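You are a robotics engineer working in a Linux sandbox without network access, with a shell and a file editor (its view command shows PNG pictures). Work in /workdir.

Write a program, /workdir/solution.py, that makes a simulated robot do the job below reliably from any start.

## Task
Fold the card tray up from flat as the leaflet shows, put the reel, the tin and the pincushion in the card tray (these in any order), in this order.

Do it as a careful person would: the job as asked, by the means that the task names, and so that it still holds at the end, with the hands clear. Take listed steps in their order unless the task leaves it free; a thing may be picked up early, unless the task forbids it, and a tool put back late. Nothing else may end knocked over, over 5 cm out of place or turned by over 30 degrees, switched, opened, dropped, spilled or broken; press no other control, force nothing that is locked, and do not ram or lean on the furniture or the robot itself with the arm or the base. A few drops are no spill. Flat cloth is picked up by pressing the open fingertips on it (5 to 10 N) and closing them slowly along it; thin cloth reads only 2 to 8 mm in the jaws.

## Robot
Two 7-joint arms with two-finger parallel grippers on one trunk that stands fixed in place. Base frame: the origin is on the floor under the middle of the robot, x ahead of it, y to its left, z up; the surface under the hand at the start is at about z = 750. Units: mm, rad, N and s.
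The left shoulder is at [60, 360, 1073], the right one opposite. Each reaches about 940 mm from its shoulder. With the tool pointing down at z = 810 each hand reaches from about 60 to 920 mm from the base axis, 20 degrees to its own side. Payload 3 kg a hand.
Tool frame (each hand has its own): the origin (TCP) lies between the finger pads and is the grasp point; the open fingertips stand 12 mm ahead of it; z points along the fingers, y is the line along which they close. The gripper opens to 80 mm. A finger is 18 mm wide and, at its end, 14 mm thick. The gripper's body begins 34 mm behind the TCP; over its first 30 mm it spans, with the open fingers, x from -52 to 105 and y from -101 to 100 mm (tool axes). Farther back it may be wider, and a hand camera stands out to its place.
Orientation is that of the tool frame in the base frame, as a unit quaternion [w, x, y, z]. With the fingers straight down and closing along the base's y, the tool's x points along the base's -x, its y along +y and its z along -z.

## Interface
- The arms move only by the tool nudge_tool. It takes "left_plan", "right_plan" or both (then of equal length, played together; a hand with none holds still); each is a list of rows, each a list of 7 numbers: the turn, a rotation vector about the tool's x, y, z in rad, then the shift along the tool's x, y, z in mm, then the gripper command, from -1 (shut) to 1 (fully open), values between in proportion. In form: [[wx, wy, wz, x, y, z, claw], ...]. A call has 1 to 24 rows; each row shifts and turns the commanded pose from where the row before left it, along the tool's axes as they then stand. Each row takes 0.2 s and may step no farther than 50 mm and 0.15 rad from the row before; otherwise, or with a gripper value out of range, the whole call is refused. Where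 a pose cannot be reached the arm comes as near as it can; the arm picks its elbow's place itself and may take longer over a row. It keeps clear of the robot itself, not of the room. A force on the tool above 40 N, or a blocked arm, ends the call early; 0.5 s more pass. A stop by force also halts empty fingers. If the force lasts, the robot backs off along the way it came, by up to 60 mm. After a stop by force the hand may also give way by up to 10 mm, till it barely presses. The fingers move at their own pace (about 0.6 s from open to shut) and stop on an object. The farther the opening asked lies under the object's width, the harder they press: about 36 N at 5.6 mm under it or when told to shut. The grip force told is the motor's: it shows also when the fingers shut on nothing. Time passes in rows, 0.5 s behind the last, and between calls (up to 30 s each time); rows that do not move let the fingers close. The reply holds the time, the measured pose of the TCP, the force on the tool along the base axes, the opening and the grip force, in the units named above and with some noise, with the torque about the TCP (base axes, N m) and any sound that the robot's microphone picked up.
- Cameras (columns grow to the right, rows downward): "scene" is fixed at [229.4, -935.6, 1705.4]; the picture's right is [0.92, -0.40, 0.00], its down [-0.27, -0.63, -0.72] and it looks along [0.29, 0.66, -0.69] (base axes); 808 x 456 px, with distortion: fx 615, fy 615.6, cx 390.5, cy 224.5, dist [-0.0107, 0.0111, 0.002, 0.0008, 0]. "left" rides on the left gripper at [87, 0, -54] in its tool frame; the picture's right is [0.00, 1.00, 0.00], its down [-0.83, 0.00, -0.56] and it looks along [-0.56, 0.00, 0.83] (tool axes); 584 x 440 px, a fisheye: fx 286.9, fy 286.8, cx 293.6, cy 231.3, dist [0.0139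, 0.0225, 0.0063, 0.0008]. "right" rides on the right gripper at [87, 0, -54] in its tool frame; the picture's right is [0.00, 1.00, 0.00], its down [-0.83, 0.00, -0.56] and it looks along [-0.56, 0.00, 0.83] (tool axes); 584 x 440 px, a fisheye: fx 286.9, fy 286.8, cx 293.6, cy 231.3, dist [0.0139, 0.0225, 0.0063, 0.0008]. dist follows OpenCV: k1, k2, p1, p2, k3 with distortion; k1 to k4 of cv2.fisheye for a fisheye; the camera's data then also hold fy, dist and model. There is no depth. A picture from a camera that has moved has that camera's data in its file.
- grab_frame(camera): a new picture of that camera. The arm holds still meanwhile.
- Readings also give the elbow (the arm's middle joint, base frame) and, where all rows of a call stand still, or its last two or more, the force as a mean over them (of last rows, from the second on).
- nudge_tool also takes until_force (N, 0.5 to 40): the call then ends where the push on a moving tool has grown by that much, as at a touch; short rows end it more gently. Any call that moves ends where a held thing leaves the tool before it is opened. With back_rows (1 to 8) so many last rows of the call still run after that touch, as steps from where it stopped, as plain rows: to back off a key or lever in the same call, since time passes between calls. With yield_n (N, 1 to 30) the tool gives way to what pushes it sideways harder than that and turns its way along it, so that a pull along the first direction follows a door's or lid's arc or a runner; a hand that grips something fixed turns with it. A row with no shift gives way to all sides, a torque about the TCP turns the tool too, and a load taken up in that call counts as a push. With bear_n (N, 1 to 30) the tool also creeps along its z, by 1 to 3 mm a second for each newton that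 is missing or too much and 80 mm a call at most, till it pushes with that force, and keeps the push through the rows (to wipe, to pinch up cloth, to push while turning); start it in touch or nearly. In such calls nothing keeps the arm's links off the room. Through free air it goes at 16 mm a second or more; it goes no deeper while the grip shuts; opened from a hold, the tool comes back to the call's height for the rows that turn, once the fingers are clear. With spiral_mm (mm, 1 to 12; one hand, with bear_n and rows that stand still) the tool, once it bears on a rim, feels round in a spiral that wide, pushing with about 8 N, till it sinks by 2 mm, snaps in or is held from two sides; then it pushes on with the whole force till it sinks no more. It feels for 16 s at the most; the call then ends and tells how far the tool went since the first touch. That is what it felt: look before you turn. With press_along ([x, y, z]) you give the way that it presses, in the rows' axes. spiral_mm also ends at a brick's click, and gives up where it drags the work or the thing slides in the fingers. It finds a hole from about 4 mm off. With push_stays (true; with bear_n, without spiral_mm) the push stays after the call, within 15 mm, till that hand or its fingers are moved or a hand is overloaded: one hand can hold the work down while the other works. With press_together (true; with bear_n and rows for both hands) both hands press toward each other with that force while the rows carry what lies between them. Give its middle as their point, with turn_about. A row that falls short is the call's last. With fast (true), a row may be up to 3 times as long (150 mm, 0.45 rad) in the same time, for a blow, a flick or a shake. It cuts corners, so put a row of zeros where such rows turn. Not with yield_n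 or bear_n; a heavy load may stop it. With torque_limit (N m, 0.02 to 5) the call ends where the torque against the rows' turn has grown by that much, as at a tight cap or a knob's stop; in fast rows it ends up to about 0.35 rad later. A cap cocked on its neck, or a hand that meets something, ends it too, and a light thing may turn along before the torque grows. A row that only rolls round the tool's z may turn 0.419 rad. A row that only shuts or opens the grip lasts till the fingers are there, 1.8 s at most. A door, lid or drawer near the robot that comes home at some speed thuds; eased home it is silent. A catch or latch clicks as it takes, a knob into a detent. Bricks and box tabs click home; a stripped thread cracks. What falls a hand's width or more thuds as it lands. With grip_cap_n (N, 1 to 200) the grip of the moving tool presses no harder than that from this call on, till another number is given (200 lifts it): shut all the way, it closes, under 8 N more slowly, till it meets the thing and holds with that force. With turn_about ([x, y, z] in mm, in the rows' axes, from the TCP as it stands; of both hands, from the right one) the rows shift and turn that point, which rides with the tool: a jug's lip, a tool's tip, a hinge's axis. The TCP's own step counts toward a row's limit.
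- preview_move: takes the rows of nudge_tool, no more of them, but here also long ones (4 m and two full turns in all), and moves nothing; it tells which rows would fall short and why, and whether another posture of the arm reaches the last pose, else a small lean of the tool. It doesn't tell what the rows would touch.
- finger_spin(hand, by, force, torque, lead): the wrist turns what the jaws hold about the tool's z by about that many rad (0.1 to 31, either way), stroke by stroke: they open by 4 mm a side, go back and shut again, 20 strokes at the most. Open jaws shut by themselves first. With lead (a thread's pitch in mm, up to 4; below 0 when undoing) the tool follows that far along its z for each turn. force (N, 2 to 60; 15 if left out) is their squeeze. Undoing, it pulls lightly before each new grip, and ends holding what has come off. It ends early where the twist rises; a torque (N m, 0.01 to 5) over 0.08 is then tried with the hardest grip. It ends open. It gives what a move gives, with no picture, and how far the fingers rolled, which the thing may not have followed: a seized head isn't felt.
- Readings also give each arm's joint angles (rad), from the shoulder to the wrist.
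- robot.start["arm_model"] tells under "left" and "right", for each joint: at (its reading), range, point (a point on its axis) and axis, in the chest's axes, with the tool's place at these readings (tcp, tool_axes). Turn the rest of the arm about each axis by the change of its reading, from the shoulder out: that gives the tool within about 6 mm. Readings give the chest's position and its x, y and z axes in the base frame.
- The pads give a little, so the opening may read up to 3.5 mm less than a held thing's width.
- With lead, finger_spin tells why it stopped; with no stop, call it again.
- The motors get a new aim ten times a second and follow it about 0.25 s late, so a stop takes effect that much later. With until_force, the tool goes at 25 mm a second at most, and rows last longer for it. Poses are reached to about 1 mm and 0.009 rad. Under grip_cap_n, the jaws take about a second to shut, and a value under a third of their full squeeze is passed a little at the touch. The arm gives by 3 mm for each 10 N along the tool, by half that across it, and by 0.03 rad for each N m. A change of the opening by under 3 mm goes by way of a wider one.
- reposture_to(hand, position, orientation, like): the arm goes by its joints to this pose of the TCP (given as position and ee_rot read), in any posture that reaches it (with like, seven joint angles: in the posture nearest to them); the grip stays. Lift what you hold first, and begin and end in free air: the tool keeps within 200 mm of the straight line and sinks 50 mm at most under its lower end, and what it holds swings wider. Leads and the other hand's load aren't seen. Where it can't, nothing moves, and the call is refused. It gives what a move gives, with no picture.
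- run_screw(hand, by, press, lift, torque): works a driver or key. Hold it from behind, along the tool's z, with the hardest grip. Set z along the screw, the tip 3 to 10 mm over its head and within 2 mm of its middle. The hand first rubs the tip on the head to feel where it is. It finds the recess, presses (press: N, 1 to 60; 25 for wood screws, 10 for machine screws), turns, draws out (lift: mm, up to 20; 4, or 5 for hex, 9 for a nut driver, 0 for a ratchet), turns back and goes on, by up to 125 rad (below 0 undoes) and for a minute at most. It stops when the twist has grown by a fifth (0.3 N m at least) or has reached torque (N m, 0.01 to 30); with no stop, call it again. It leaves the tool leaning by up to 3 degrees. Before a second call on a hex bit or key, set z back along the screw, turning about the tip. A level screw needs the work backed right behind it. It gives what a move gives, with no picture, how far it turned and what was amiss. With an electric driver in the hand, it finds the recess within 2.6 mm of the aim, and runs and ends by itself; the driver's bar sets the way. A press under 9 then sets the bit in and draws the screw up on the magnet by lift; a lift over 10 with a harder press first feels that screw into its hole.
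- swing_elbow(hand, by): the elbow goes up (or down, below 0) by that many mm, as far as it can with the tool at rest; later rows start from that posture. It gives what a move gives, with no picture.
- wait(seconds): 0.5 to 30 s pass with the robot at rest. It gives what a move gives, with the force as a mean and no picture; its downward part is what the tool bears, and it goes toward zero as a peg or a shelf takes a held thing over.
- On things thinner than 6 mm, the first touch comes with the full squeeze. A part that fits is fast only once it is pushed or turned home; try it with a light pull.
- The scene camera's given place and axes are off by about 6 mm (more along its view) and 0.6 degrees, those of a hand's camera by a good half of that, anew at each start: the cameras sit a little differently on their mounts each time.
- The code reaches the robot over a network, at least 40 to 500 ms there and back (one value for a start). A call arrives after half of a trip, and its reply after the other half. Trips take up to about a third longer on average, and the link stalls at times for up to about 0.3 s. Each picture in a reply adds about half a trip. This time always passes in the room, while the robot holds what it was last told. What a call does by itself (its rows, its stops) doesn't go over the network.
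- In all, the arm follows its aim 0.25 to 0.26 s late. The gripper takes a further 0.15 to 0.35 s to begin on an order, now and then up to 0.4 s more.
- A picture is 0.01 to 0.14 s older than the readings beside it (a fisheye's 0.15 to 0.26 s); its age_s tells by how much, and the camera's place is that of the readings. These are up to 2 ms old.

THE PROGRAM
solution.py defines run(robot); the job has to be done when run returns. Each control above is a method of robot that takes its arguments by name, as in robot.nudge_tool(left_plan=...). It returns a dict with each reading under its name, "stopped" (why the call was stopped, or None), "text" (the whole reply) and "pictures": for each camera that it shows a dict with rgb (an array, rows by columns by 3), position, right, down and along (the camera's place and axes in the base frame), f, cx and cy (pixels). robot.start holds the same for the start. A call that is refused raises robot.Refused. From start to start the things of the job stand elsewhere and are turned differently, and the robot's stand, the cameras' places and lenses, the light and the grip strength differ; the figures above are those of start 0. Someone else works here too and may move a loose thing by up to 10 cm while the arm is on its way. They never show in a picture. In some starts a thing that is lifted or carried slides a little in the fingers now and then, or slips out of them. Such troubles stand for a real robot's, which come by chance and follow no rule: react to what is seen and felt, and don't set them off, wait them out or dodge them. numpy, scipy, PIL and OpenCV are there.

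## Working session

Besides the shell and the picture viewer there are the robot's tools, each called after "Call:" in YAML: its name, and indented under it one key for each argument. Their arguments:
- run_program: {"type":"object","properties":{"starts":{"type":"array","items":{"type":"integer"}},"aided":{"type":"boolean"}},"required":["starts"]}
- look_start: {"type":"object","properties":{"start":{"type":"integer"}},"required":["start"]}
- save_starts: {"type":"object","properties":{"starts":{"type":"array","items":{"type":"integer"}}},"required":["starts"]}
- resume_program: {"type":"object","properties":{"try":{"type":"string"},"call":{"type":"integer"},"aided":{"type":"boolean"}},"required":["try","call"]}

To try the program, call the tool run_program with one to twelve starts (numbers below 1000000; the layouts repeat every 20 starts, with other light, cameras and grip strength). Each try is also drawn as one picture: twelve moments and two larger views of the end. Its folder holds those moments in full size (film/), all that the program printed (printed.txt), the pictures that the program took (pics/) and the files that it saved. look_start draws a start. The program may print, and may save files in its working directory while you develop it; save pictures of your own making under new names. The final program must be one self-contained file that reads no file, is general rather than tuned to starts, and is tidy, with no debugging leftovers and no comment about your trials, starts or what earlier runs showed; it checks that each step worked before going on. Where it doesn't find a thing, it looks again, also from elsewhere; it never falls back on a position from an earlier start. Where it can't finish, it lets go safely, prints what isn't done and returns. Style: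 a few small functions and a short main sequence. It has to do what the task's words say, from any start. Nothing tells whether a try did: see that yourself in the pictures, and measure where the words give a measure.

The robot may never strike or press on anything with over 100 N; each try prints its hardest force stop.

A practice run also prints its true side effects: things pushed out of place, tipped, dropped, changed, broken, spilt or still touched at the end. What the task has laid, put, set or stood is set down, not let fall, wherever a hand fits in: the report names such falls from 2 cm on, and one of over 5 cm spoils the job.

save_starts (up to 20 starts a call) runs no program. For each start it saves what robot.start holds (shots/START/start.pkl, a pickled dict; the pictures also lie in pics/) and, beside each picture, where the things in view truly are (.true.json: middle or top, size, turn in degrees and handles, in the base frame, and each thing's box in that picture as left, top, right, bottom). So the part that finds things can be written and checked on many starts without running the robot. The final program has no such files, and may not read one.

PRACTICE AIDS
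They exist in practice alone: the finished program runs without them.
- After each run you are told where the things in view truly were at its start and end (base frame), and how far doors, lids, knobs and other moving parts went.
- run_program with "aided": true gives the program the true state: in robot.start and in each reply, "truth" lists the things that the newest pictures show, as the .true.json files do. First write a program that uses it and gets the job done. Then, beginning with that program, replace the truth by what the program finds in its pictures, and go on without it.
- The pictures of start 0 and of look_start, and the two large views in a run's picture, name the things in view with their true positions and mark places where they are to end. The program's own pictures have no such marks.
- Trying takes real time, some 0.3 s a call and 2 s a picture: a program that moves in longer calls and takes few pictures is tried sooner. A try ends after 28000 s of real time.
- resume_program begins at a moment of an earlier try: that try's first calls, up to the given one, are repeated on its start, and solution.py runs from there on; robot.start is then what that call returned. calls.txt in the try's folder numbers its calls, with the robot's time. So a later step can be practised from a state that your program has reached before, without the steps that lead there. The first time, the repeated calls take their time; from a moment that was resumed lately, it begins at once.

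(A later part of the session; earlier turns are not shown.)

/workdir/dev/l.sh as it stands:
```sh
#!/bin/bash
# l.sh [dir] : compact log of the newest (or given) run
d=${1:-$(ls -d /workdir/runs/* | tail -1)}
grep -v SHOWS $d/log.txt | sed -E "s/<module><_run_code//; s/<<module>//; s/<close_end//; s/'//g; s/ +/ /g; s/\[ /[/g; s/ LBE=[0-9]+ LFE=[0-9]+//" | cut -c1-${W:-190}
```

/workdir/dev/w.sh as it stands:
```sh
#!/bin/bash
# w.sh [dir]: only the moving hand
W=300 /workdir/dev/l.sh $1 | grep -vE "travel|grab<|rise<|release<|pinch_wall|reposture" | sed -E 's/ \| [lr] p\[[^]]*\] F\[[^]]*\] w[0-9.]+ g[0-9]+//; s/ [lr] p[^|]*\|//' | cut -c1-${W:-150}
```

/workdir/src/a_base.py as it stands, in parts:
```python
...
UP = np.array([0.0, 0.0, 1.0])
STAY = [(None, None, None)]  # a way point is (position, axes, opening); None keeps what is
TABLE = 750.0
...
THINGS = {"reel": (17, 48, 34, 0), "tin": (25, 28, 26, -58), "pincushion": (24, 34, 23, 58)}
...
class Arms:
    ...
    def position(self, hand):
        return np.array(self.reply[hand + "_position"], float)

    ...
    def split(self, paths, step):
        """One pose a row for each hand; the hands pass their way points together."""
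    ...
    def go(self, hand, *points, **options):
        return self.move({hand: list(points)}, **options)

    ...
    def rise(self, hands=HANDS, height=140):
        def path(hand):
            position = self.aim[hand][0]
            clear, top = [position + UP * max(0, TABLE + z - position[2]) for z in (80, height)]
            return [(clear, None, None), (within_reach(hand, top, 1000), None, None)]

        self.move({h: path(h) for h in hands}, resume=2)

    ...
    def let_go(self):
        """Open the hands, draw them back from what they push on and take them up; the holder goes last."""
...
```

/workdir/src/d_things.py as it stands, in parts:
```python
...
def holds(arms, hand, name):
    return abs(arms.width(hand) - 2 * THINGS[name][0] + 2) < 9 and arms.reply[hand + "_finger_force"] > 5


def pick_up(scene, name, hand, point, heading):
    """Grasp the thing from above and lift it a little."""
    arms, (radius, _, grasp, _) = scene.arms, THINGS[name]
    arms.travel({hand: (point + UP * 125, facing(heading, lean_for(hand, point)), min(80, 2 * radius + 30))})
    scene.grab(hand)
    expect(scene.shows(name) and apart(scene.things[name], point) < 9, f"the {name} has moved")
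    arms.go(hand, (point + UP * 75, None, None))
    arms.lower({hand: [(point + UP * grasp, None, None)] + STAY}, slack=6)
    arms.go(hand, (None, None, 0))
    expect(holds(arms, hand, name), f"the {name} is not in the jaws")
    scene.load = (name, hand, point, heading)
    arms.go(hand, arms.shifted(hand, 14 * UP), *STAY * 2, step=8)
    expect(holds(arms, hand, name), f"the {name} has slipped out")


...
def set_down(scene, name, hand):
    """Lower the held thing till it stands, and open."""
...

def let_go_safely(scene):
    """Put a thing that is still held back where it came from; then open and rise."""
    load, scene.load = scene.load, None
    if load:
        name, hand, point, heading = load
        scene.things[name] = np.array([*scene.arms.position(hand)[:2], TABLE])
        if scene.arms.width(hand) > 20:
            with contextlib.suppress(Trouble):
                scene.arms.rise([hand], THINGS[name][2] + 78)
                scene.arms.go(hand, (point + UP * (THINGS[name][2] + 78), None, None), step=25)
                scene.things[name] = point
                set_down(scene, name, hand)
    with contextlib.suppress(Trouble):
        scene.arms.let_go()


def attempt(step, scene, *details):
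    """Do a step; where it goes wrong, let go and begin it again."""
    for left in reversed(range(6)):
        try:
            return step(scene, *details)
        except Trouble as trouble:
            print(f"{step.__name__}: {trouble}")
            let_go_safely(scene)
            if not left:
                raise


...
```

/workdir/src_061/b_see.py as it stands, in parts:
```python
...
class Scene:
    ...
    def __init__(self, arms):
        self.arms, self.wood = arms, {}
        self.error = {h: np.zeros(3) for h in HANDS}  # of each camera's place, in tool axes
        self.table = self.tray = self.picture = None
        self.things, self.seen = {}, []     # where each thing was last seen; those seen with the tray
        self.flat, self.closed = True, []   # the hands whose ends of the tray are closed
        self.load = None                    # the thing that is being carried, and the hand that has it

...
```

Call:
resume_program:
  try: "063_start19"
  call: 463
  aided: true

```text
start 19: the program ran to its end; ended at 953 s after 41 calls; force stops 0; side effects: none; picture: runs/065_start19/film.png
truly, at the start (base frame, mm): card tray middle [469.0, 57.0, 751.0], turned -71.0 degrees; reel middle [433.0, -280.0, 774.0], turned 157.0 degrees; card tray inside top [473.0, 59.0, 753.0], turned -71.0 degrees; tin middle [354.0, -244.0, 764.0], turned -71.0 degrees; pincushion middle [462.0, 339.0, 767.0], turned 63.0 degrees; card tray left back ear middle [513.0, 216.0, 751.0], turned to 0.0 degrees (shut 90.0, open 0.0); card tray back wall middle [559.0, 89.0, 751.0], turned to 0.0 degrees (shut 90.0, open 0.0); card tray left outer wall middle [423.0, 187.0, 751.0], turned to 0.0 degrees (shut 90.0, open 0.0); card tray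 left wall top middle [413.0, 218.0, 751.0], turned to 0.0 degrees (shut 90.0, open 0.0); card tray left inner wall middle [402.0, 248.0, 751.0], turned to 0.0 degrees (shut 90.0, open 0.0); card tray right inner wall middle [535.0, -133.0, 751.0], turned to 0.0 degrees (shut 90.0, open 0.0); leaflet middle [748.0, 42.0, 883.0], turned -92.0 degrees; card tray right wall top middle [525.0, -103.0, 751.0], turned to 0.0 degrees (shut 90.0, open 0.0); card tray left front ear middle [335.0, 154.0, 751.0], turned to 0.0 degrees (shut 90.0, open 0.0); card tray right outer wall middle [514.0, -72.0, 751.0], turned to 0.0 degrees (shut 90.0, open 0.0); card tray front wall middle [378.0, 26.0, 751.0], turned to 0.0 degrees (shut 90.0, open 0.0)
truly, at the end (base frame, mm): card tray middle [449.0, -132.0, 751.0], turned -46.0 degrees; reel middle [435.0, -383.0, 774.0], turned 157.0 degrees; card tray inside top [452.0, -129.0, 753.0], turned -46.0 degrees; tin middle [405.0, -475.0, 764.0], turned -71.0 degrees; pincushion middle [482.0, 361.0, 767.0], turned 63.0 degrees; card tray left wall top middle [376.0, -56.0, 810.0], turned to 79.4 degrees (shut 90.0, open 0.0); card tray right wall top middle [522.0, -207.0, 810.0], turned to 78.6 degrees (shut 90.0, open 0.0); card tray front wall middle [401.0, -178.0, 781.0], turned to 89.8 degrees (shut 90.0, open 0.0); card tray back wall middle [498.0, -84.0, 781.0], turned to 87.0 degrees (shut 90.0, open 0.0); card tray left inner wall middle [378.0, -59.0, 782.0], turned to 99.7 degrees (shut 90.0, open 0.0); card tray right inner wall middle [519.0, -205.0, 782.0], turned to 100.5 degrees (shut 90.0, open 0.0); card tray left outer wall middle [373.0, -54.0, 781.0], turned to 89.6 degrees (shut 90.0, open 0.0); card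 tray left back ear middle [403.0, -30.0, 781.0], turned to 89.6 degrees (shut 90.0, open 0.0); card tray right outer wall middle [524.0, -210.0, 781.0], turned to 89.6 degrees (shut 90.0, open 0.0); card tray right front ear middle [495.0, -233.0, 779.0], turned to 89.6 degrees (shut 90.0, open 0.0); leaflet middle [748.0, 42.0, 883.0], turned -92.0 degrees
truly, parts that move: card tray left back ear turns from 90 (shut) to 0 (open) degrees: 0 at the start, 0 to 90 on the way, 89.6 at the end; card tray back wall turns from 90 (shut) to 0 (open) degrees: 0 at the start, 0 to 87.1 on the way, 87 at the end; card tray left outer wall turns from 90 (shut) to 0 (open) degrees: 0 at the start, 0 to 90.5 on the way, 89.6 at the end; card tray left wall top turns from 90 (shut) to 0 (open) degrees: 0 at the start, 0 to 80.8 on the way, 79.4 at the end; card tray left inner wall turns from 90 (shut) to 0 (open) degrees: 0 at the start, 0 to 124.4 on the way, 99.7 at the end; card tray right inner wall turns from 90 (shut) to 0 (open) degrees: 0 at the start, 0 to 100.5 on the way, 100.5 at the end; card tray right wall top turns from 90 (shut) to 0 (open) degrees: 0 at the start, 0 to 78.8 on the way, 78.6 at the end; card tray left front ear turns from 90 (shut) to 0 (open) degrees: 0 at the start, 0 to 90.1 on the way, 89.6 at the end
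```

```bash
cd /workdir; dev/w.sh | grep -vE "keep_down" 
```

```text
===== stage 9
3 LOOK right BW=87 FW=89 LIW=78 LOW=51 LWT=27 RFE=89 RIW=100 ROW=89 RWT=78
 FIT 15 [447.7 -131.5] 134.0 0.56 err [0.5 1.3] 0.0
9 start_flap l* p[254.3 -1.9 65.3] F[0.6 0.3 0.3] w0.1 g29 
10 lower<start_flap {until_force: 8} l* p[248. -0.4 18.2] F[-0.3 -0.2 0.1] w0.1 g29 
11 touch_table<start_flap {until_force: 2} l* p[247.7 0.8 11.1] F[-0.3 -0.3 0.5] w0.1 g29 
12 touch_table<start_flap l* p[248. 0.8 12.4] F[-0.9 0.4 -0.3] w0.1 g29 
13 press<start_flap {bear_n: 6} l* p[239.8 0.4 14.1] F[2.3 0.2 3.1] w0.1 g30 
14 press<start_flap {bear_n: 6} l* p[237.1 0.7 15. ] F[2.8 0.2 4.7] w0.1 g29 
15 sweep<raise_flap l* p[153.3 -0.8 99.1] F[0.1 0.2 -0.7] w0.1 g29 
16 sweep<raise_flap l* p[89.2 1.1 92.4] F[-0.1 0.5 -0.4] w0.1 g29 
17 sweep<raise_flap l* p[213.1 -0.3 81.4] F[0.3 0.8 0.6] w0.1 g30 
18 sweep<raise_flap l* p[105.9 0.8 81.5] F[-0.1 -0. 1. ] w0.1 g30 
19 straddle<raise_flap l* p[110.5 1.9 71.1] F[0.5 0.6 -1.5] w45.1 g0 
20 straddle<raise_flap l* p[96. 1. 71.2] F[1.3 0. 0.4] w47.5 g0 
21 LOOK scene BW=87 FW=89 LIW=78 LOW=87 LWT=27 RFE=89 RIW=100 ROW=89 RWT=78
22 tuck_flap l* p[95.8 0.4 63.2] F[1.3 0.4 1. ] w42.3 g1 
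23 tuck_flap l* p[97. 0.3 54.2] F[1.7 0.2 0.1] w35.0 g1 
24 tuck_flap l* p[99.1 0.4 47. ] F[-0.9 0.6 1. ] w23.8 g2 
25 tuck_flap l* p[98.9 0.7 31.7] F[-1.2 1.2 1. ] w26.2 g0 
26 tuck_flap l* p[103.9 0.5 30.5] F[-3.7 1.5 1.1] w8.7 g37 
27 pinch<tuck_flap l* p[103.2 1. 31.1] F[-3.4 0.4 0. ] w13.1 g1 
28 pinch<tuck_flap {grip_cap_n: 6} l* p[103.8 0.9 30.7] F[-2.4 0.4 1.3] w10.7 g3 
29 tuck_flap {bear_n: 15} l* p[103.7 0.9 30.1] F[3.5 0.5 14.9] w10.0 g6 
30 tuck_flap {bear_n: 30} l* p[103.5 1.2 29. ] F[6.4 -0.6 28.9] w11.1 g8 
31 tuck_flap {bear_n: 2} l* p[104. 0.7 29.3] F[-1.4 -0.6 3.7] w9.1 g7 
32 tuck_flap {bear_n: 30} l* p[103.8 1. 27.6] F[9.1 -1.3 28.8] w10.2 g9 [heard: click, click]
33 tuck_flap {bear_n: 2} l* p[104.2 1. 27.9] F[-2.1 -0.6 1.8] w9.2 g6 
38 LOOK scene BW=87 FW=89 LIW=99 LOW=89 LWT=79 RFE=89 RIW=100 ROW=89 RWT=78
41 LOOK right BW=87 FW=89? LIW=99 LOW=89 LWT=79 RFE=89 RIW=100 ROW=89 RWT=78
 FIT 15 [447.4 -132.6] 134.2 0.83 err [0.7 1.6] 0.2
```

```bash
cd /workdir; grep -E "LOOK|=====" runs/061_start12/log.txt | awk '/put_in/{f=1} f' | cut -c1-60 | head -30; python3 - <<'E'
import cv2,glob,numpy as np
fs=sorted(glob.glob('runs/061_start12/shot_*.png'))[-12:]
ims=[cv2.resize(cv2.imread(f),None,fx=.75,fy=.75) for f in fs]
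cv2.imwrite('/tmp/m.png',np.vstack([np.hstack(ims[i:i+4]) for i in (0,4,8)]))
E
cat shots/0/pics/*scene.true.json 2>/dev/null | python3 -c "
import json,sys
d=json.load(sys.stdin)
for t in (d if isinstance(d,list) else d.get('things',d)):
    if t['name'] in('reel','tin','pincushion'): print(t)
"
```

```text
===== put_in ['reel'] t 530.0 {'reel': array([ 421.1, -413.3
302 LOOK right BW=84 FW=89 LBE=89 LFE=89? LIW=99 LOW=89 LWT=
306 LOOK right BW=84 FW=89 LBE=89 LFE=89 LIW=99 LOW=89 LWT=7
309 LOOK right BW=84 FW=89 LBE=89 LFE=89 LIW=99 LOW=89 LWT=7
322 LOOK right BW=84 FW=89 LBE=89 LFE=89 LIW=99 LOW=89 LWT=7
===== put_in ['tin'] t 572.0 {'reel': array([407.9,  66.1]),
325 LOOK right BW=84 FW=89 LBE=89 LFE=89 LIW=99 LOW=89 LWT=7
328 LOOK right BW=84 FW=89 LBE=89 LFE=89 LIW=99 LOW=89 LWT=7
331 LOOK right BW=84 FW=89 LBE=89 LFE=89 LIW=99 LOW=89 LWT=7
343 LOOK right BW=84 FW=89 LBE=89 LFE=89 LIW=99 LOW=89 LWT=7
===== put_in ['pincushion'] t 604.7 {'reel': array([408.3,  
348 LOOK left BW=84 FW=89 LBE=89 LFE=89? LIW=99 LOW=89 LWT=7
352 LOOK left BW=84? FW=89 LBE=89 LFE=89 LIW=99 LOW=89 LWT=7
355 LOOK left BW=84 FW=89 LBE=89 LFE=89 LIW=99 LOW=89 LWT=79
368 LOOK left BW=84 FW=89 LBE=89 LFE=89 LIW=99 LOW=89 LWT=79
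{'name': 'reel', 'centre': [585.0, -404.0, 774.0], 'size': [34.0, 34.0, 48.0], 'yaw': -109.0, 'tilt': 0, 'foot_top_z': [750.0, 798.0], 'box': [445, 346, 467, 379]}
{'name': 'tin', 'centre': [502.0, -370.0, 764.0], 'size': [50.0, 50.0, 28.0], 'yaw': 116.0, 'tilt': 0, 'foot_top_z': [750.0, 778.0], 'box': [391, 351, 419, 383]}
{'name': 'pincushion', 'centre': [598.0, 286.0, 767.0], 'size': [48.0, 48.0, 34.0], 'yaw': 129.0, 'tilt': 0, 'foot_top_z': [750.0, 784.0]}
```

View /tmp/m.png

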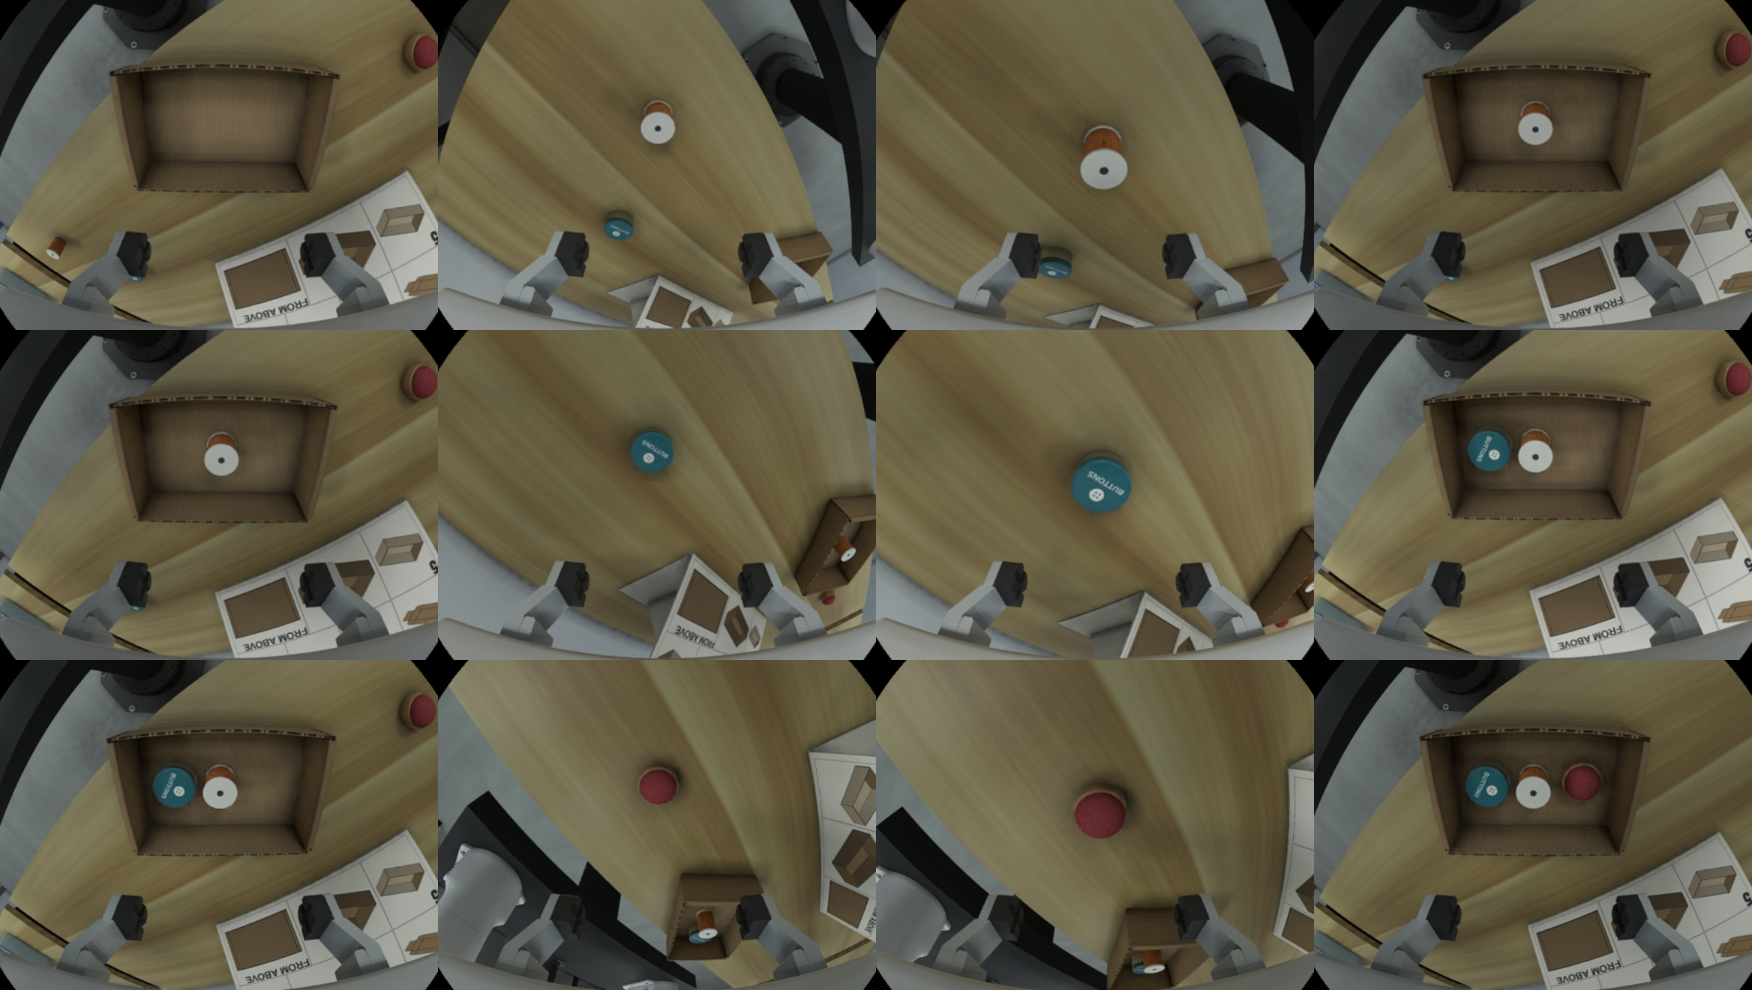

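```bash
cd /workdir; python3 - <<'E'
p='src/d_things.py'; s=open(p).read()
old=s[s.index("def let_go_safely"):s.index("def attempt")]
new='''def let_go_safely(scene):
    """Set a thing down that is still held, from high up back where it came from; then open and rise."""
    arms, load, scene.load = scene.arms, scene.load, None
    if load:
        name, hand, origin = load
        with contextlib.suppress(Trouble):
            arms.go(hand, *STAY * 3)
            if holds(arms, hand, name) and arms.position(hand)[2] > TABLE + THINGS[name][2] + 20:
                arms.rise([hand], THINGS[name][2] + 78)
                arms.go(hand, (origin + UP * (THINGS[name][2] + 78), None, None), step=25)
            scene.things[name] = np.array([*arms.position(hand)[:2], TABLE])
            if holds(arms, hand, name):
                set_down(scene, name, hand)
    with contextlib.suppress(Trouble):
        arms.let_go()


'''
s=s.replace(old,new).replace("scene.load = (name, hand, point, heading)","scene.load = (name, hand, point)")
open(p,'w').write(s)
p='src/b_see.py'; s=open(p).read()
s=s.replace("# the thing that is being carried, and the hand that has it","# the thing that is being carried, its hand, and where it stood")
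open(p,'w').write(s)
E
dev/b.sh dbg
```

```text
(no output)
```

Call:
run_program:
  starts: [3,4,5,6,7,8]
  aided: true

```text
start 3: the program ran to its end; ended at 624 s after 336 calls; force stops 0; side effects: none; picture: runs/066_start3/film.png
truly, at the start (base frame, mm): card tray middle [687.0, -63.0, 751.0], turned -82.0 degrees; reel middle [704.0, -436.0, 774.0], turned 13.0 degrees; card tray inside top [691.0, -63.0, 753.0], turned -82.0 degrees; tin middle [818.0, -465.0, 764.0], turned 81.0 degrees; pincushion middle [811.0, 167.0, 767.0], turned -2.0 degrees; card tray left inner wall middle [659.0, 136.0, 751.0], turned to 0.0 degrees (shut 90.0, open 0.0); card tray left wall top middle [663.0, 105.0, 751.0], turned to 0.0 degrees (shut 90.0, open 0.0); card tray left outer wall middle [668.0, 73.0, 751.0], turned to 0.0 degrees (shut 90.0, open 0.0); card tray left back ear middle [761.0, 83.0, 751.0], turned to 0.0 degrees (shut 90.0, open 0.0); card tray left front ear middle [575.0, 57.0, 751.0], turned to 0.0 degrees (shut 90.0, open 0.0); card tray back wall middle [781.0, -50.0, 751.0], turned to 0.0 degrees (shut 90.0, open 0.0); card tray front wall middle [592.0, -77.0, 751.0], turned to 0.0 degrees (shut 90.0, open 0.0)
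truly, at the end (base frame, mm): card tray middle [654.0, 86.0, 751.0], turned -127.0 degrees; reel middle [654.0, 89.0, 777.0], turned 15.0 degrees; card tray inside top [657.0, 84.0, 753.0], turned -127.0 degrees; tin middle [618.0, 43.0, 767.0], turned 84.0 degrees; pincushion middle [686.0, 129.0, 770.0], turned 1.0 degrees; card tray right wall top middle [591.0, 2.0, 810.0], turned to 81.3 degrees (shut 90.0, open 0.0); card tray left wall top middle [717.0, 171.0, 810.0], turned to 79.8 degrees (shut 90.0, open 0.0); card tray back wall middle [709.0, 45.0, 781.0], turned to 85.2 degrees (shut 90.0, open 0.0); card tray front wall middle [601.0, 126.0, 781.0], turned to 90.0 degrees (shut 90.0, open 0.0); card tray right inner wall middle [593.0, 5.0, 782.0], turned to 97.9 degrees (shut 90.0, open 0.0); card tray left inner wall middle [715.0, 168.0, 782.0], turned to 99.4 degrees (shut 90.0, open 0.0); card tray right outer wall middle [589.0, 0.0, 781.0], turned to 89.6 degrees (shut 90.0, open 0.0); card tray left outer wall middle [719.0, 173.0, 781.0], turned to 89.6 degrees (shut 90.0, open 0.0); card tray left back ear middle [748.0, 147.0, 782.0], turned to 89.5 degrees (shut 90.0, open 0.0); card tray right front ear middle [561.0, 24.0, 779.0], turned to 89.6 degrees (shut 90.0, open 0.0); card tray left front ear middle [687.0, 193.0, 779.0], turned to 89.6 degrees (shut 90.0, open 0.0)
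truly, parts that move: card tray left inner wall turns from 90 (shut) to 0 (open) degrees: 0 at the start, 0 to 136.9 on the way, 99.4 at the end; card tray left wall top turns from 90 (shut) to 0 (open) degrees: 0 at the start, 0 to 81.4 on the way, 79.8 at the end; card tray left outer wall turns from 90 (shut) to 0 (open) degrees: 0 at the start, -0.1 to 90.6 on the way, 89.6 at the end; card tray left back ear turns from 90 (shut) to 0 (open) degrees: 0 at the start, -3.7 to 161.5 on the way, 89.5 at the end; card tray left front ear turns from 90 (shut) to 0 (open) degrees: 0 at the start, -6.6 to 159.7 on the way, 89.6 at the end; card tray back wall turns from 90 (shut) to 0 (open) degrees: 0 at the start, 0 to 138.2 on the way, 85.2 at the end; card tray front wall turns from 90 (shut) to 0 (open) degrees: 0 at the start, 0 to 140.2 on the way, 90 at the end; card tray right outer wall turns from 90 (shut) to 0 (open) degrees: 0 at the start, -0.1 to 90.5 on the way, 89.6 at the end
The tray is folded and the three things are in it.

start 4: the program ran to its end; ended at 775 s after 366 calls; force stops 1, the hardest at 40 N; side effects: none; picture: runs/066_start4/film.png
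truly, at the start (base frame, mm): card tray middle [566.0, 66.0, 751.0], turned -110.0 degrees; reel middle [490.0, -282.0, 774.0], turned -94.0 degrees; card tray inside top [570.0, 64.0, 753.0], turned -110.0 degrees; tin middle [575.0, -265.0, 764.0], turned 119.0 degrees; pincushion middle [663.0, 372.0, 767.0], turned -89.0 degrees; card tray left inner wall middle [635.0, 255.0, 751.0], turned to 0.0 degrees (shut 90.0, open 0.0); card tray left wall top middle [624.0, 225.0, 751.0], turned to 0.0 degrees (shut 90.0, open 0.0); card tray left front ear middle [523.0, 224.0, 751.0], turned to 0.0 degrees (shut 90.0, open 0.0); card tray left outer wall middle [613.0, 195.0, 751.0], turned to 0.0 degrees (shut 90.0, open 0.0); card tray left back ear middle [701.0, 160.0, 751.0], turned to 0.0 degrees (shut 90.0, open 0.0); card tray right inner wall middle [498.0, -124.0, 751.0], turned to 0.0 degrees (shut 90.0, open 0.0); card tray right wall top middle [509.0, -94.0, 751.0], turned to 0.0 degrees (shut 90.0, open 0.0); card tray right outer wall middle [520.0, -64.0, 751.0], turned to 0.0 degrees (shut 90.0, open 0.0); card tray front wall middle [476.0, 98.0, 751.0], turned to 0.0 degrees (shut 90.0, open 0.0); card tray right back ear middle [609.0, -93.0, 751.0], turned to 0.0 degrees (shut 90.0, open 0.0); card tray right front ear middle [432.0, -29.0, 751.0], turned to 0.0 degrees (shut 90.0, open 0.0)
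truly, at the end (base frame, mm): card tray middle [513.0, 63.0, 751.0], turned -126.0 degrees; reel middle [513.0, 64.0, 777.0], turned -89.0 degrees; card tray inside top [516.0, 61.0, 753.0], turned -126.0 degrees; tin middle [479.0, 17.0, 767.0], turned 122.0 degrees; pincushion middle [541.0, 108.0, 770.0], turned -86.0 degrees; card tray right wall top middle [450.0, -22.0, 810.0], turned to 78.8 degrees (shut 90.0, open 0.0); card tray left wall top middle [575.0, 148.0, 810.0], turned to 79.0 degrees (shut 90.0, open 0.0); card tray front wall middle [459.0, 103.0, 781.0], turned to 89.8 degrees (shut 90.0, open 0.0); card tray back wall middle [568.0, 22.0, 781.0], turned to 85.1 degrees (shut 90.0, open 0.0); card tray right inner wall middle [453.0, -19.0, 782.0], turned to 100.3 degrees (shut 90.0, open 0.0); card tray left inner wall middle [572.0, 145.0, 782.0], turned to 100.2 degrees (shut 90.0, open 0.0); card tray right outer wall middle [448.0, -24.0, 781.0], turned to 89.6 degrees (shut 90.0, open 0.0); card tray left outer wall middle [577.0, 151.0, 781.0], turned to 89.6 degrees (shut 90.0, open 0.0); card tray right back ear middle [482.0, -45.0, 782.0], turned to 89.6 degrees (shut 90.0, open 0.0); card tray left back ear middle [606.0, 125.0, 782.0], turned to 89.6 degrees (shut 90.0, open 0.0); card tray left front ear middle [545.0, 170.0, 779.0], turned to 89.6 degrees (shut 90.0, open 0.0)
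truly, parts that move: card tray left inner wall turns from 90 (shut) to 0 (open) degrees: 0 at the start, 0 to 137.1 on the way, 100.2 at the end; card tray left wall top turns from 90 (shut) to 0 (open) degrees: 0 at the start, 0 to 80.6 on the way, 79 at the end; card tray left front ear turns from 90 (shut) to 0 (open) degrees: 0 at the start, -5.5 to 159.9 on the way, 89.6 at the end; card tray left outer wall turns from 90 (shut) to 0 (open) degrees: 0 at the start, -0.1 to 90.6 on the way, 89.6 at the end; card tray left back ear turns from 90 (shut) to 0 (open) degrees: 0 at the start, -3.7 to 162 on the way, 89.6 at the end; card tray right inner wall turns from 90 (shut) to 0 (open) degrees: 0 at the start, 0 to 134 on the way, 100.3 at the end; card tray right wall top turns from 90 (shut) to 0 (open) degrees: 0 at the start, -0.1 to 80.2 on the way, 78.8 at the end; card tray right outer wall turns from 90 (shut) to 0 (open) degrees: 0 at the start, 0 to 90.5 on the way, 89.6 at the end
set_aside: the reel is not in the jaws
The tray is folded and the three things are in it.

start 5: the program ran to its end; ended at 918 s after 516 calls; force stops 1, the hardest at 40 N; side effects: none; picture: runs/066_start5/film.png
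truly, at the start (base frame, mm): card tray middle [618.0, 15.0, 751.0], turned 72.0 degrees; reel middle [593.0, -273.0, 774.0], turned -17.0 degrees; card tray inside top [614.0, 16.0, 753.0], turned 72.0 degrees; tin middle [689.0, -255.0, 764.0], turned -6.0 degrees; pincushion middle [469.0, 142.0, 767.0], turned -175.0 degrees; card tray right back ear middle [569.0, 172.0, 751.0], turned to 0.0 degrees (shut 90.0, open 0.0); card tray back wall middle [526.0, 44.0, 751.0], turned to 0.0 degrees (shut 90.0, open 0.0); card tray right outer wall middle [659.0, 146.0, 751.0], turned to 0.0 degrees (shut 90.0, open 0.0); card tray right wall top middle [669.0, 177.0, 751.0], turned to 0.0 degrees (shut 90.0, open 0.0); card tray right inner wall middle [679.0, 207.0, 751.0], turned to 0.0 degrees (shut 90.0, open 0.0); card tray left inner wall middle [556.0, -177.0, 751.0], turned to 0.0 degrees (shut 90.0, open 0.0); card tray left back ear middle [487.0, -85.0, 751.0], turned to 0.0 degrees (shut 90.0, open 0.0); card tray left wall top middle [566.0, -147.0, 751.0], turned to 0.0 degrees (shut 90.0, open 0.0); card tray right front ear middle [748.0, 114.0, 751.0], turned to 0.0 degrees (shut 90.0, open 0.0); card tray left outer wall middle [576.0, -116.0, 751.0], turned to 0.0 degrees (shut 90.0, open 0.0); card tray front wall middle [709.0, -14.0, 751.0], turned to 0.0 degrees (shut 90.0, open 0.0)
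truly, at the end (base frame, mm): card tray middle [405.0, -31.0, 751.0], turned 45.0 degrees; reel middle [600.0, -356.0, 774.0], turned -17.0 degrees; card tray inside top [402.0, -28.0, 753.0], turned 45.0 degrees; tin middle [706.0, -341.0, 764.0], turned 13.0 degrees; pincushion middle [465.0, 272.0, 767.0], turned -175.0 degrees; card tray right inner wall middle [487.0, 53.0, 814.0], turned to 71.9 degrees (shut 90.0, open 0.0); card tray right wall top middle [506.0, 72.0, 801.0], turned to 36.4 degrees (shut 90.0, open 0.0); card tray right front ear middle [513.0, 14.0, 786.0], turned to 84.8 degrees (shut 90.0, open 0.0); card tray right back ear middle [449.0, 78.0, 786.0], turned to 83.1 degrees (shut 90.0, open 0.0); card tray left front ear middle [359.0, -141.0, 786.0], turned to 78.7 degrees (shut 90.0, open 0.0); card tray right outer wall middle [494.0, 59.0, 775.0], turned to 52.0 degrees (shut 90.0, open 0.0); card tray left back ear middle [297.0, -75.0, 786.0], turned to 85.4 degrees (shut 90.0, open 0.0); card tray front wall middle [457.0, -83.0, 780.0], turned to 74.4 degrees (shut 90.0, open 0.0); card tray left outer wall middle [308.0, -128.0, 751.0], turned to -0.4 degrees (shut 90.0, open 0.0); card tray back wall middle [352.0, 21.0, 780.0], turned to 75.7 degrees (shut 90.0, open 0.0); card tray left wall top middle [285.0, -151.0, 751.0], turned to 0.0 degrees (shut 90.0, open 0.0)
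truly, parts that move: card tray right back ear turns from 90 (shut) to 0 (open) degrees: 0 at the start, -5.8 to 158 on the way, 83.1 at the end; card tray back wall turns from 90 (shut) to 0 (open) degrees: 0 at the start, 0 to 139.9 on the way, 75.7 at the end; card tray right outer wall turns from 90 (shut) to 0 (open) degrees: 0 at the start, -0.1 to 90.5 on the way, 52 at the end; card tray right wall top turns from 90 (shut) to 0 (open) degrees: 0 at the start, -0.1 to 70.5 on the way, 36.4 at the end; card tray right inner wall turns from 90 (shut) to 0 (open) degrees: 0 at the start, -0.1 to 136.4 on the way, 71.9 at the end; card tray left inner wall turns from 90 (shut) to 0 (open) degrees: 0 at the start, 0 to 0 on the way, 0 at the end; card tray left back ear turns from 90 (shut) to 0 (open) degrees: 0 at the start, -5.8 to 163.5 on the way, 85.4 at the end; card tray left wall top turns from 90 (shut) to 0 (open) degrees: 0 at the start, 0 to 0.1 on the way, 0 at the end
set_aside: the tin is not in the jaws
close_end: the tabs have not clicked
close_end: the ears are not felt
close_end: the ears are not felt
close_end: the ears are not felt
close_end: the ears are not felt
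close_end: the ears are not felt
Not done: the tray is not folded; the reel is not in the tray; the tin is not in the tray; the pincushion is not in the tray

start 6: the program ran to its end; ended at 1128 s after 571 calls; force stops 2, the hardest at 40 N; side effects: kit tray left inner is still touched; picture: runs/066_start6/film.png
truly, at the start (base frame, mm): card tray middle [565.0, -183.0, 751.0], turned 83.0 degrees; reel middle [411.0, -426.0, 774.0], turned 41.0 degrees; card tray inside top [561.0, -182.0, 753.0], turned 83.0 degrees; tin middle [771.0, -293.0, 764.0], turned 165.0 degrees; pincushion middle [507.0, 211.0, 767.0], turned -177.0 degrees; card tray right inner wall middle [590.0, 17.0, 751.0], turned to 0.0 degrees (shut 90.0, open 0.0); card tray right wall top middle [586.0, -14.0, 751.0], turned to 0.0 degrees (shut 90.0, open 0.0); card tray left inner wall middle [539.0, -383.0, 751.0], turned to 0.0 degrees (shut 90.0, open 0.0); card tray left wall top middle [543.0, -351.0, 751.0], turned to 0.0 degrees (shut 90.0, open 0.0); card tray right outer wall middle [582.0, -47.0, 751.0], turned to 0.0 degrees (shut 90.0, open 0.0); card tray left back ear middle [454.0, -305.0, 751.0], turned to 0.0 degrees (shut 90.0, open 0.0); card tray left outer wall middle [547.0, -319.0, 751.0], turned to 0.0 degrees (shut 90.0, open 0.0); card tray right front ear middle [675.0, -61.0, 751.0], turned to 0.0 degrees (shut 90.0, open 0.0); card tray right back ear middle [488.0, -37.0, 751.0], turned to 0.0 degrees (shut 90.0, open 0.0); leaflet middle [869.0, -8.0, 883.0], turned -96.0 degrees; card tray left front ear middle [641.0, -328.0, 751.0], turned to 0.0 degrees (shut 90.0, open 0.0)
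truly, at the end (base frame, mm): card tray middle [341.0, -26.0, 751.0], turned 46.0 degrees; reel middle [407.0, -532.0, 774.0], turned 41.0 degrees; card tray inside top [338.0, -23.0, 753.0], turned 46.0 degrees; tin middle [771.0, -293.0, 764.0], turned 165.0 degrees; pincushion middle [419.0, 318.0, 767.0], turned -176.0 degrees; card tray right inner wall middle [420.0, 58.0, 816.0], turned to 70.4 degrees (shut 90.0, open 0.0); card tray right wall top middle [439.0, 77.0, 805.0], turned to 39.0 degrees (shut 90.0, open 0.0); card tray right front ear middle [445.0, 20.0, 789.0], turned to 87.0 degrees (shut 90.0, open 0.0); card tray right back ear middle [384.0, 81.0, 786.0], turned to 85.1 degrees (shut 90.0, open 0.0); card tray right outer wall middle [428.0, 65.0, 778.0], turned to 52.1 degrees (shut 90.0, open 0.0); card tray left front ear middle [294.0, -135.0, 783.0], turned to 79.5 degrees (shut 90.0, open 0.0); card tray left back ear middle [235.0, -72.0, 780.0], turned to 87.3 degrees (shut 90.0, open 0.0); card tray front wall middle [392.0, -76.0, 782.0], turned to 77.7 degrees (shut 90.0, open 0.0); card tray back wall middle [288.0, 25.0, 778.0], turned to 78.5 degrees (shut 90.0, open 0.0); card tray left outer wall middle [245.0, -124.0, 747.0], turned to -0.4 degrees (shut 90.0, open 0.0); card tray left wall top middle [222.0, -147.0, 746.0], turned to -0.0 degrees (shut 90.0, open 0.0)
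truly, parts that move: card tray right inner wall turns from 90 (shut) to 0 (open) degrees: 0 at the start, 0 to 126.6 on the way, 70.4 at the end; card tray right wall top turns from 90 (shut) to 0 (open) degrees: 0 at the start, 0 to 69.2 on the way, 39 at the end; card tray left inner wall turns from 90 (shut) to 0 (open) degrees: 0 at the start, 0 to 0.1 on the way, -0 at the end; card tray left wall top turns from 90 (shut) to 0 (open) degrees: 0 at the start, 0 to 0.1 on the way, -0 at the end; card tray right outer wall turns from 90 (shut) to 0 (open) degrees: 0 at the start, 0 to 90.6 on the way, 52.1 at the end; card tray left back ear turns from 90 (shut) to 0 (open) degrees: 0 at the start, -4.9 to 164.2 on the way, 87.3 at the end; card tray left outer wall turns from 90 (shut) to 0 (open) degrees: 0 at the start, -0.4 to 0.8 on the way, -0.4 at the end; card tray right front ear turns from 90 (shut) to 0 (open) degrees: 0 at the start, -4.4 to 163 on the way, 87 at the end
bend_wall: the long wall does not stand
bend_wall: the long wall does not stand
bend_wall: the long wall does not stand
close_end: the tabs have not clicked
close_end: the ears are not felt
close_end: the ears are not felt
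close_end: the ears are not felt
close_end: the ears are not felt
close_end: the ears are not felt
Not done: the tray is not folded; the reel is not in the tray; the tin is not in the tray; the pincushion is not in the tray

start 7: the program ran to its end; ended at 634 s after 369 calls; force stops 0; side effects: none; picture: runs/066_start7/film.png
truly, at the start (base frame, mm): card tray middle [617.0, 1.0, 751.0], turned -73.0 degrees; reel middle [569.0, -274.0, 774.0], turned 73.0 degrees; card tray inside top [621.0, 2.0, 753.0], turned -73.0 degrees; tin middle [674.0, -262.0, 764.0], turned -61.0 degrees; pincushion middle [740.0, 398.0, 767.0], turned -103.0 degrees; card tray right front ear middle [567.0, -155.0, 751.0], turned to 0.0 degrees (shut 90.0, open 0.0); card tray right inner wall middle [677.0, -191.0, 751.0], turned to 0.0 degrees (shut 90.0, open 0.0); card tray right wall top middle [667.0, -161.0, 751.0], turned to 0.0 degrees (shut 90.0, open 0.0); card tray right outer wall middle [658.0, -130.0, 751.0], turned to 0.0 degrees (shut 90.0, open 0.0); card tray left inner wall middle [557.0, 194.0, 751.0], turned to 0.0 degrees (shut 90.0, open 0.0); card tray right back ear middle [747.0, -99.0, 751.0], turned to 0.0 degrees (shut 90.0, open 0.0); card tray left wall top middle [566.0, 164.0, 751.0], turned to 0.0 degrees (shut 90.0, open 0.0); card tray left outer wall middle [576.0, 133.0, 751.0], turned to 0.0 degrees (shut 90.0, open 0.0); card tray front wall middle [525.0, -27.0, 751.0], turned to 0.0 degrees (shut 90.0, open 0.0); card tray left front ear middle [487.0, 102.0, 751.0], turned to 0.0 degrees (shut 90.0, open 0.0); card tray left back ear middle [667.0, 158.0, 751.0], turned to 0.0 degrees (shut 90.0, open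 0.0)
truly, at the end (base frame, mm): card tray middle [626.0, -127.0, 751.0], turned -48.0 degrees; reel middle [624.0, -126.0, 777.0], turned 75.0 degrees; card tray inside top [628.0, -124.0, 753.0], turned -48.0 degrees; tin middle [662.0, -167.0, 767.0], turned -58.0 degrees; pincushion middle [588.0, -93.0, 770.0], turned -100.0 degrees; card tray right wall top middle [696.0, -205.0, 810.0], turned to 79.1 degrees (shut 90.0, open 0.0); card tray left wall top middle [555.0, -49.0, 810.0], turned to 79.6 degrees (shut 90.0, open 0.0); card tray front wall middle [576.0, -172.0, 781.0], turned to 89.9 degrees (shut 90.0, open 0.0); card tray back wall middle [676.0, -81.0, 781.0], turned to 87.1 degrees (shut 90.0, open 0.0); card tray right inner wall middle [694.0, -202.0, 782.0], turned to 100.0 degrees (shut 90.0, open 0.0); card tray left inner wall middle [557.0, -52.0, 782.0], turned to 99.6 degrees (shut 90.0, open 0.0); card tray right outer wall middle [699.0, -207.0, 781.0], turned to 89.6 degrees (shut 90.0, open 0.0); card tray left outer wall middle [552.0, -47.0, 781.0], turned to 89.6 degrees (shut 90.0, open 0.0); leaflet middle [932.0, 154.0, 883.0], turned -105.0 degrees
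truly, parts that move: card tray right front ear turns from 90 (shut) to 0 (open) degrees: 0 at the start, -7.3 to 158.5 on the way, 89.6 at the end; card tray right inner wall turns from 90 (shut) to 0 (open) degrees: 0 at the start, 0 to 134.4 on the way, 100 at the end; card tray right wall top turns from 90 (shut) to 0 (open) degrees: 0 at the start, 0 to 80.9 on the way, 79.1 at the end; card tray right outer wall turns from 90 (shut) to 0 (open) degrees: 0 at the start, 0 to 90.5 on the way, 89.6 at the end; card tray left inner wall turns from 90 (shut) to 0 (open) degrees: 0 at the start, 0 to 135.1 on the way, 99.6 at the end; card tray right back ear turns from 90 (shut) to 0 (open) degrees: 0 at the start, -3.8 to 159 on the way, 89.6 at the end; card tray left wall top turns from 90 (shut) to 0 (open) degrees: 0 at the start, 0 to 81.1 on the way, 79.6 at the end; card tray left outer wall turns from 90 (shut) to 0 (open) degrees: 0 at the start, 0 to 90.5 on the way, 89.6 at the end
The tray is folded and the three things are in it.

start 8: the program ran to its end; ended at 799 s after 358 calls; force stops 1, the hardest at 40 N; side effects: none; picture: runs/066_start8/film.png
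truly, at the start (base frame, mm): card tray middle [538.0, 32.0, 751.0], turned 98.0 degrees; reel middle [718.0, -235.0, 774.0], turned -169.0 degrees; card tray inside top [534.0, 31.0, 753.0], turned 98.0 degrees; tin middle [520.0, -336.0, 764.0], turned 74.0 degrees; pincushion middle [670.0, 355.0, 767.0], turned -161.0 degrees; card tray left inner wall middle [567.0, -168.0, 751.0], turned to 0.0 degrees (shut 90.0, open 0.0); card tray left wall top middle [563.0, -136.0, 751.0], turned to 0.0 degrees (shut 90.0, open 0.0); card tray left outer wall middle [558.0, -104.0, 751.0], turned to 0.0 degrees (shut 90.0, open 0.0); card tray right front ear middle [612.0, 179.0, 751.0], turned to 0.0 degrees (shut 90.0, open 0.0); card tray left back ear middle [464.0, -115.0, 751.0], turned to 0.0 degrees (shut 90.0, open 0.0); card tray right inner wall middle [509.0, 231.0, 751.0], turned to 0.0 degrees (shut 90.0, open 0.0); card tray right wall top middle [513.0, 200.0, 751.0], turned to 0.0 degrees (shut 90.0, open 0.0); card tray right outer wall middle [518.0, 168.0, 751.0], turned to 0.0 degrees (shut 90.0, open 0.0); card tray left front ear middle [651.0, -88.0, 751.0], turned to 0.0 degrees (shut 90.0, open 0.0); card tray right back ear middle [425.0, 151.0, 751.0], turned to 0.0 degrees (shut 90.0, open 0.0); card tray front wall middle [633.0, 46.0, 751.0], turned to 0.0 degrees (shut 90.0, open 0.0)
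truly, at the end (base frame, mm): card tray middle [565.0, -129.0, 751.0], turned 127.0 degrees; reel middle [560.0, -131.0, 777.0], turned -172.0 degrees; card tray inside top [561.0, -132.0, 753.0], turned 127.0 degrees; tin middle [593.0, -174.0, 767.0], turned 68.0 degrees; pincushion middle [526.0, -79.0, 770.0], turned -164.0 degrees; card tray right wall top middle [501.0, -46.0, 810.0], turned to 80.0 degrees (shut 90.0, open 0.0); card tray left wall top middle [628.0, -213.0, 810.0], turned to 78.5 degrees (shut 90.0, open 0.0); card tray back wall middle [512.0, -170.0, 781.0], turned to 89.7 degrees (shut 90.0, open 0.0); card tray front wall middle [619.0, -88.0, 781.0], turned to 85.6 degrees (shut 90.0, open 0.0); card tray right inner wall middle [503.0, -49.0, 782.0], turned to 99.2 degrees (shut 90.0, open 0.0); card tray left inner wall middle [626.0, -210.0, 782.0], turned to 100.7 degrees (shut 90.0, open 0.0); card tray right outer wall middle [499.0, -43.0, 781.0], turned to 89.6 degrees (shut 90.0, open 0.0); card tray right back ear middle [472.0, -68.0, 779.0], turned to 89.6 degrees (shut 90.0, open 0.0); card tray left outer wall middle [630.0, -216.0, 781.0], turned to 89.6 degrees (shut 90.0, open 0.0); card tray left back ear middle [599.0, -235.0, 779.0], turned to 89.6 degrees (shut 90.0, open 0.0); leaflet middle [899.0, 44.0, 883.0], turned -103.0 degrees
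truly, parts that move: card tray left inner wall turns from 90 (shut) to 0 (open) degrees: 0 at the start, 0 to 136.5 on the way, 100.7 at the end; card tray left wall top turns from 90 (shut) to 0 (open) degrees: 0 at the start, 0 to 80.5 on the way, 78.5 at the end; card tray left outer wall turns from 90 (shut) to 0 (open) degrees: 0 at the start, -0.1 to 90.5 on the way, 89.6 at the end; card tray right front ear turns from 90 (shut) to 0 (open) degrees: 0 at the start, -0.2 to 153.5 on the way, 89.6 at the end; card tray left back ear turns from 90 (shut) to 0 (open) degrees: 0 at the start, -7 to 160 on the way, 89.6 at the end; card tray right inner wall turns from 90 (shut) to 0 (open) degrees: 0 at the start, 0 to 136.1 on the way, 99.2 at the end; card tray right wall top turns from 90 (shut) to 0 (open) degrees: 0 at the start, 0 to 81.3 on the way, 80 at the end; card tray right outer wall turns from 90 (shut) to 0 (open) degrees: 0 at the start, -0.1 to 90.5 on the way, 89.6 at the end
The tray is folded and the three things are in it.
```

```bash
cd /workdir; cat > dev/sum.sh <<'E'
#!/bin/bash
# sum.sh RUN : short account of each start
for d in /workdir/runs/$1_start*; do echo "## $d"; grep -E "=====|TROUBLE|out of reach|stopped in|refused|thud|EARS" $d/log.txt | sed -E 's/\{.reel.*\}//; s/ l\*? p\[.*g[0-9]+ \[/ [/; s/the force on the tool passed its limit at/F>/; s/\(the readings are.*//' | awk '/=====/{s=$2 $3; next} /EARS/{split($0,a,/[][, ]+/); if(a[3]<0.55||a[4]<0.55) print "  ",s,$0; next} {print "  ",s,$0}' | cut -c1-200; echo "   set_aside: $(grep -c '===== set_aside' $d/log.txt); $(grep LOOK $d/log.txt | tail -1 | cut -d' ' -f4-)"; tail -1 $d/printed.txt; done
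E
dev/sum.sh $(ls runs | tail -1 | cut -c1-3)
```

```text
## /workdir/runs/066_start3
   set_aside: 1; BW=85 FW=90 LBE=89 LFE=89? LIW=99 LOW=89 LWT=79 RBE=89 RFE=89 RIW=97 ROW=89 RWT=81
The tray is folded and the three things are in it.
## /workdir/runs/066_start4
   set_aside['reel']    TROUBLE the reel is not in the jaws
   crease_walls[] 79 touch_table<crease_walls {'until_force': 2} ['stopped in row 8 (left hand): F> 40 N 
   set_aside: 1; BW=85 FW=89 LBE=89 LFE=89? LIW=100 LOW=89 LWT=79 RBE=89 RFE=89 RIW=100 ROW=89 RWT=78
The tray is folded and the three things are in it.
## /workdir/runs/066_start5
   set_aside['tin']    TROUBLE the tin is not in the jaws
   close_end['left'] 276 pinch<tuck_flap {'grip_cap_n': 200} ['stopped in row 1 (right hand): F> 40 N 
   close_end['left'] 289 pinch<tuck_flap {'grip_cap_n': 6} ['stopped in row 3 (left hand): the held thing left the tool; the commanded pose is now the measured one']
   close_end['left']    TROUBLE the tabs have not clicked
   close_end['left']    TROUBLE the ears are not felt
   close_end['left']    TROUBLE the ears are not felt
   close_end['left']    TROUBLE the ears are not felt
   close_end['left']    TROUBLE the ears are not felt
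   close_end['left']    TROUBLE the ears are not felt
   set_aside: 3; BW=75 FW=74 LBE=85 LFE=78 RBE=83 RFE=84 RIW=71 ROW=52 RWT=35
Not done: the tray is not folded; the reel is not in the tray; the tin is not in the tray; the pincushion is not in the tray
## /workdir/runs/066_start6
   bend_wall['right']    TROUBLE the long wall does not stand
   bend_wall['right']    TROUBLE the long wall does not stand
   set_aside['pincushion']    TROUBLE the long wall does not stand
   close_end['left'] 405 pinch<tuck_flap {'grip_cap_n': 200} ['stopped in row 1 (right hand): F> 40 N 
   close_end['left']    TROUBLE the tabs have not clicked
   close_end['left']    TROUBLE the ears are not felt
   close_end['left']    TROUBLE the ears are not felt
   close_end['left']    TROUBLE the ears are not felt
   close_end['left'] 527 touch_table<start_flap {'until_force': 2} ['stopped in row 4 (left hand): F> 40 N 
   close_end['left']    TROUBLE the ears are not felt
   close_end['left']    TROUBLE the ears are not felt
   set_aside: 3; BW=78 FW=77 LBE=87 LFE=79 RBE=85 RFE=87 RIW=69 ROW=52 RWT=38
Not done: the tray is not folded; the reel is not in the tray; the tin is not in the tray; the pincushion is not in the tray
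## /workdir/runs/066_start7
   set_aside: 2; BW=87 FW=89 LBE=89 LFE=89 LIW=99 LOW=89 LWT=79 RBE=89 RFE=89? RIW=100 ROW=89 RWT=79
The tray is folded and the three things are in it.
## /workdir/runs/066_start8
   set_aside['reel'] 52 touch_table<slide_blank {'until_force': 2} ['stopped in row 7 (right hand): F> 40 N 
   close_end['left'] 263 tuck_flap<close_end  ['stopped in row 4 (left hand): the held thing left the tool; the commanded pose is now the measured one']
   set_aside: 1; BW=89 FW=85 LBE=89? LFE=89 LIW=100 LOW=89 LWT=78 RBE=89 RFE=89 RIW=99 ROW=89 RWT=80
The tray is folded and the three things are in it.
```

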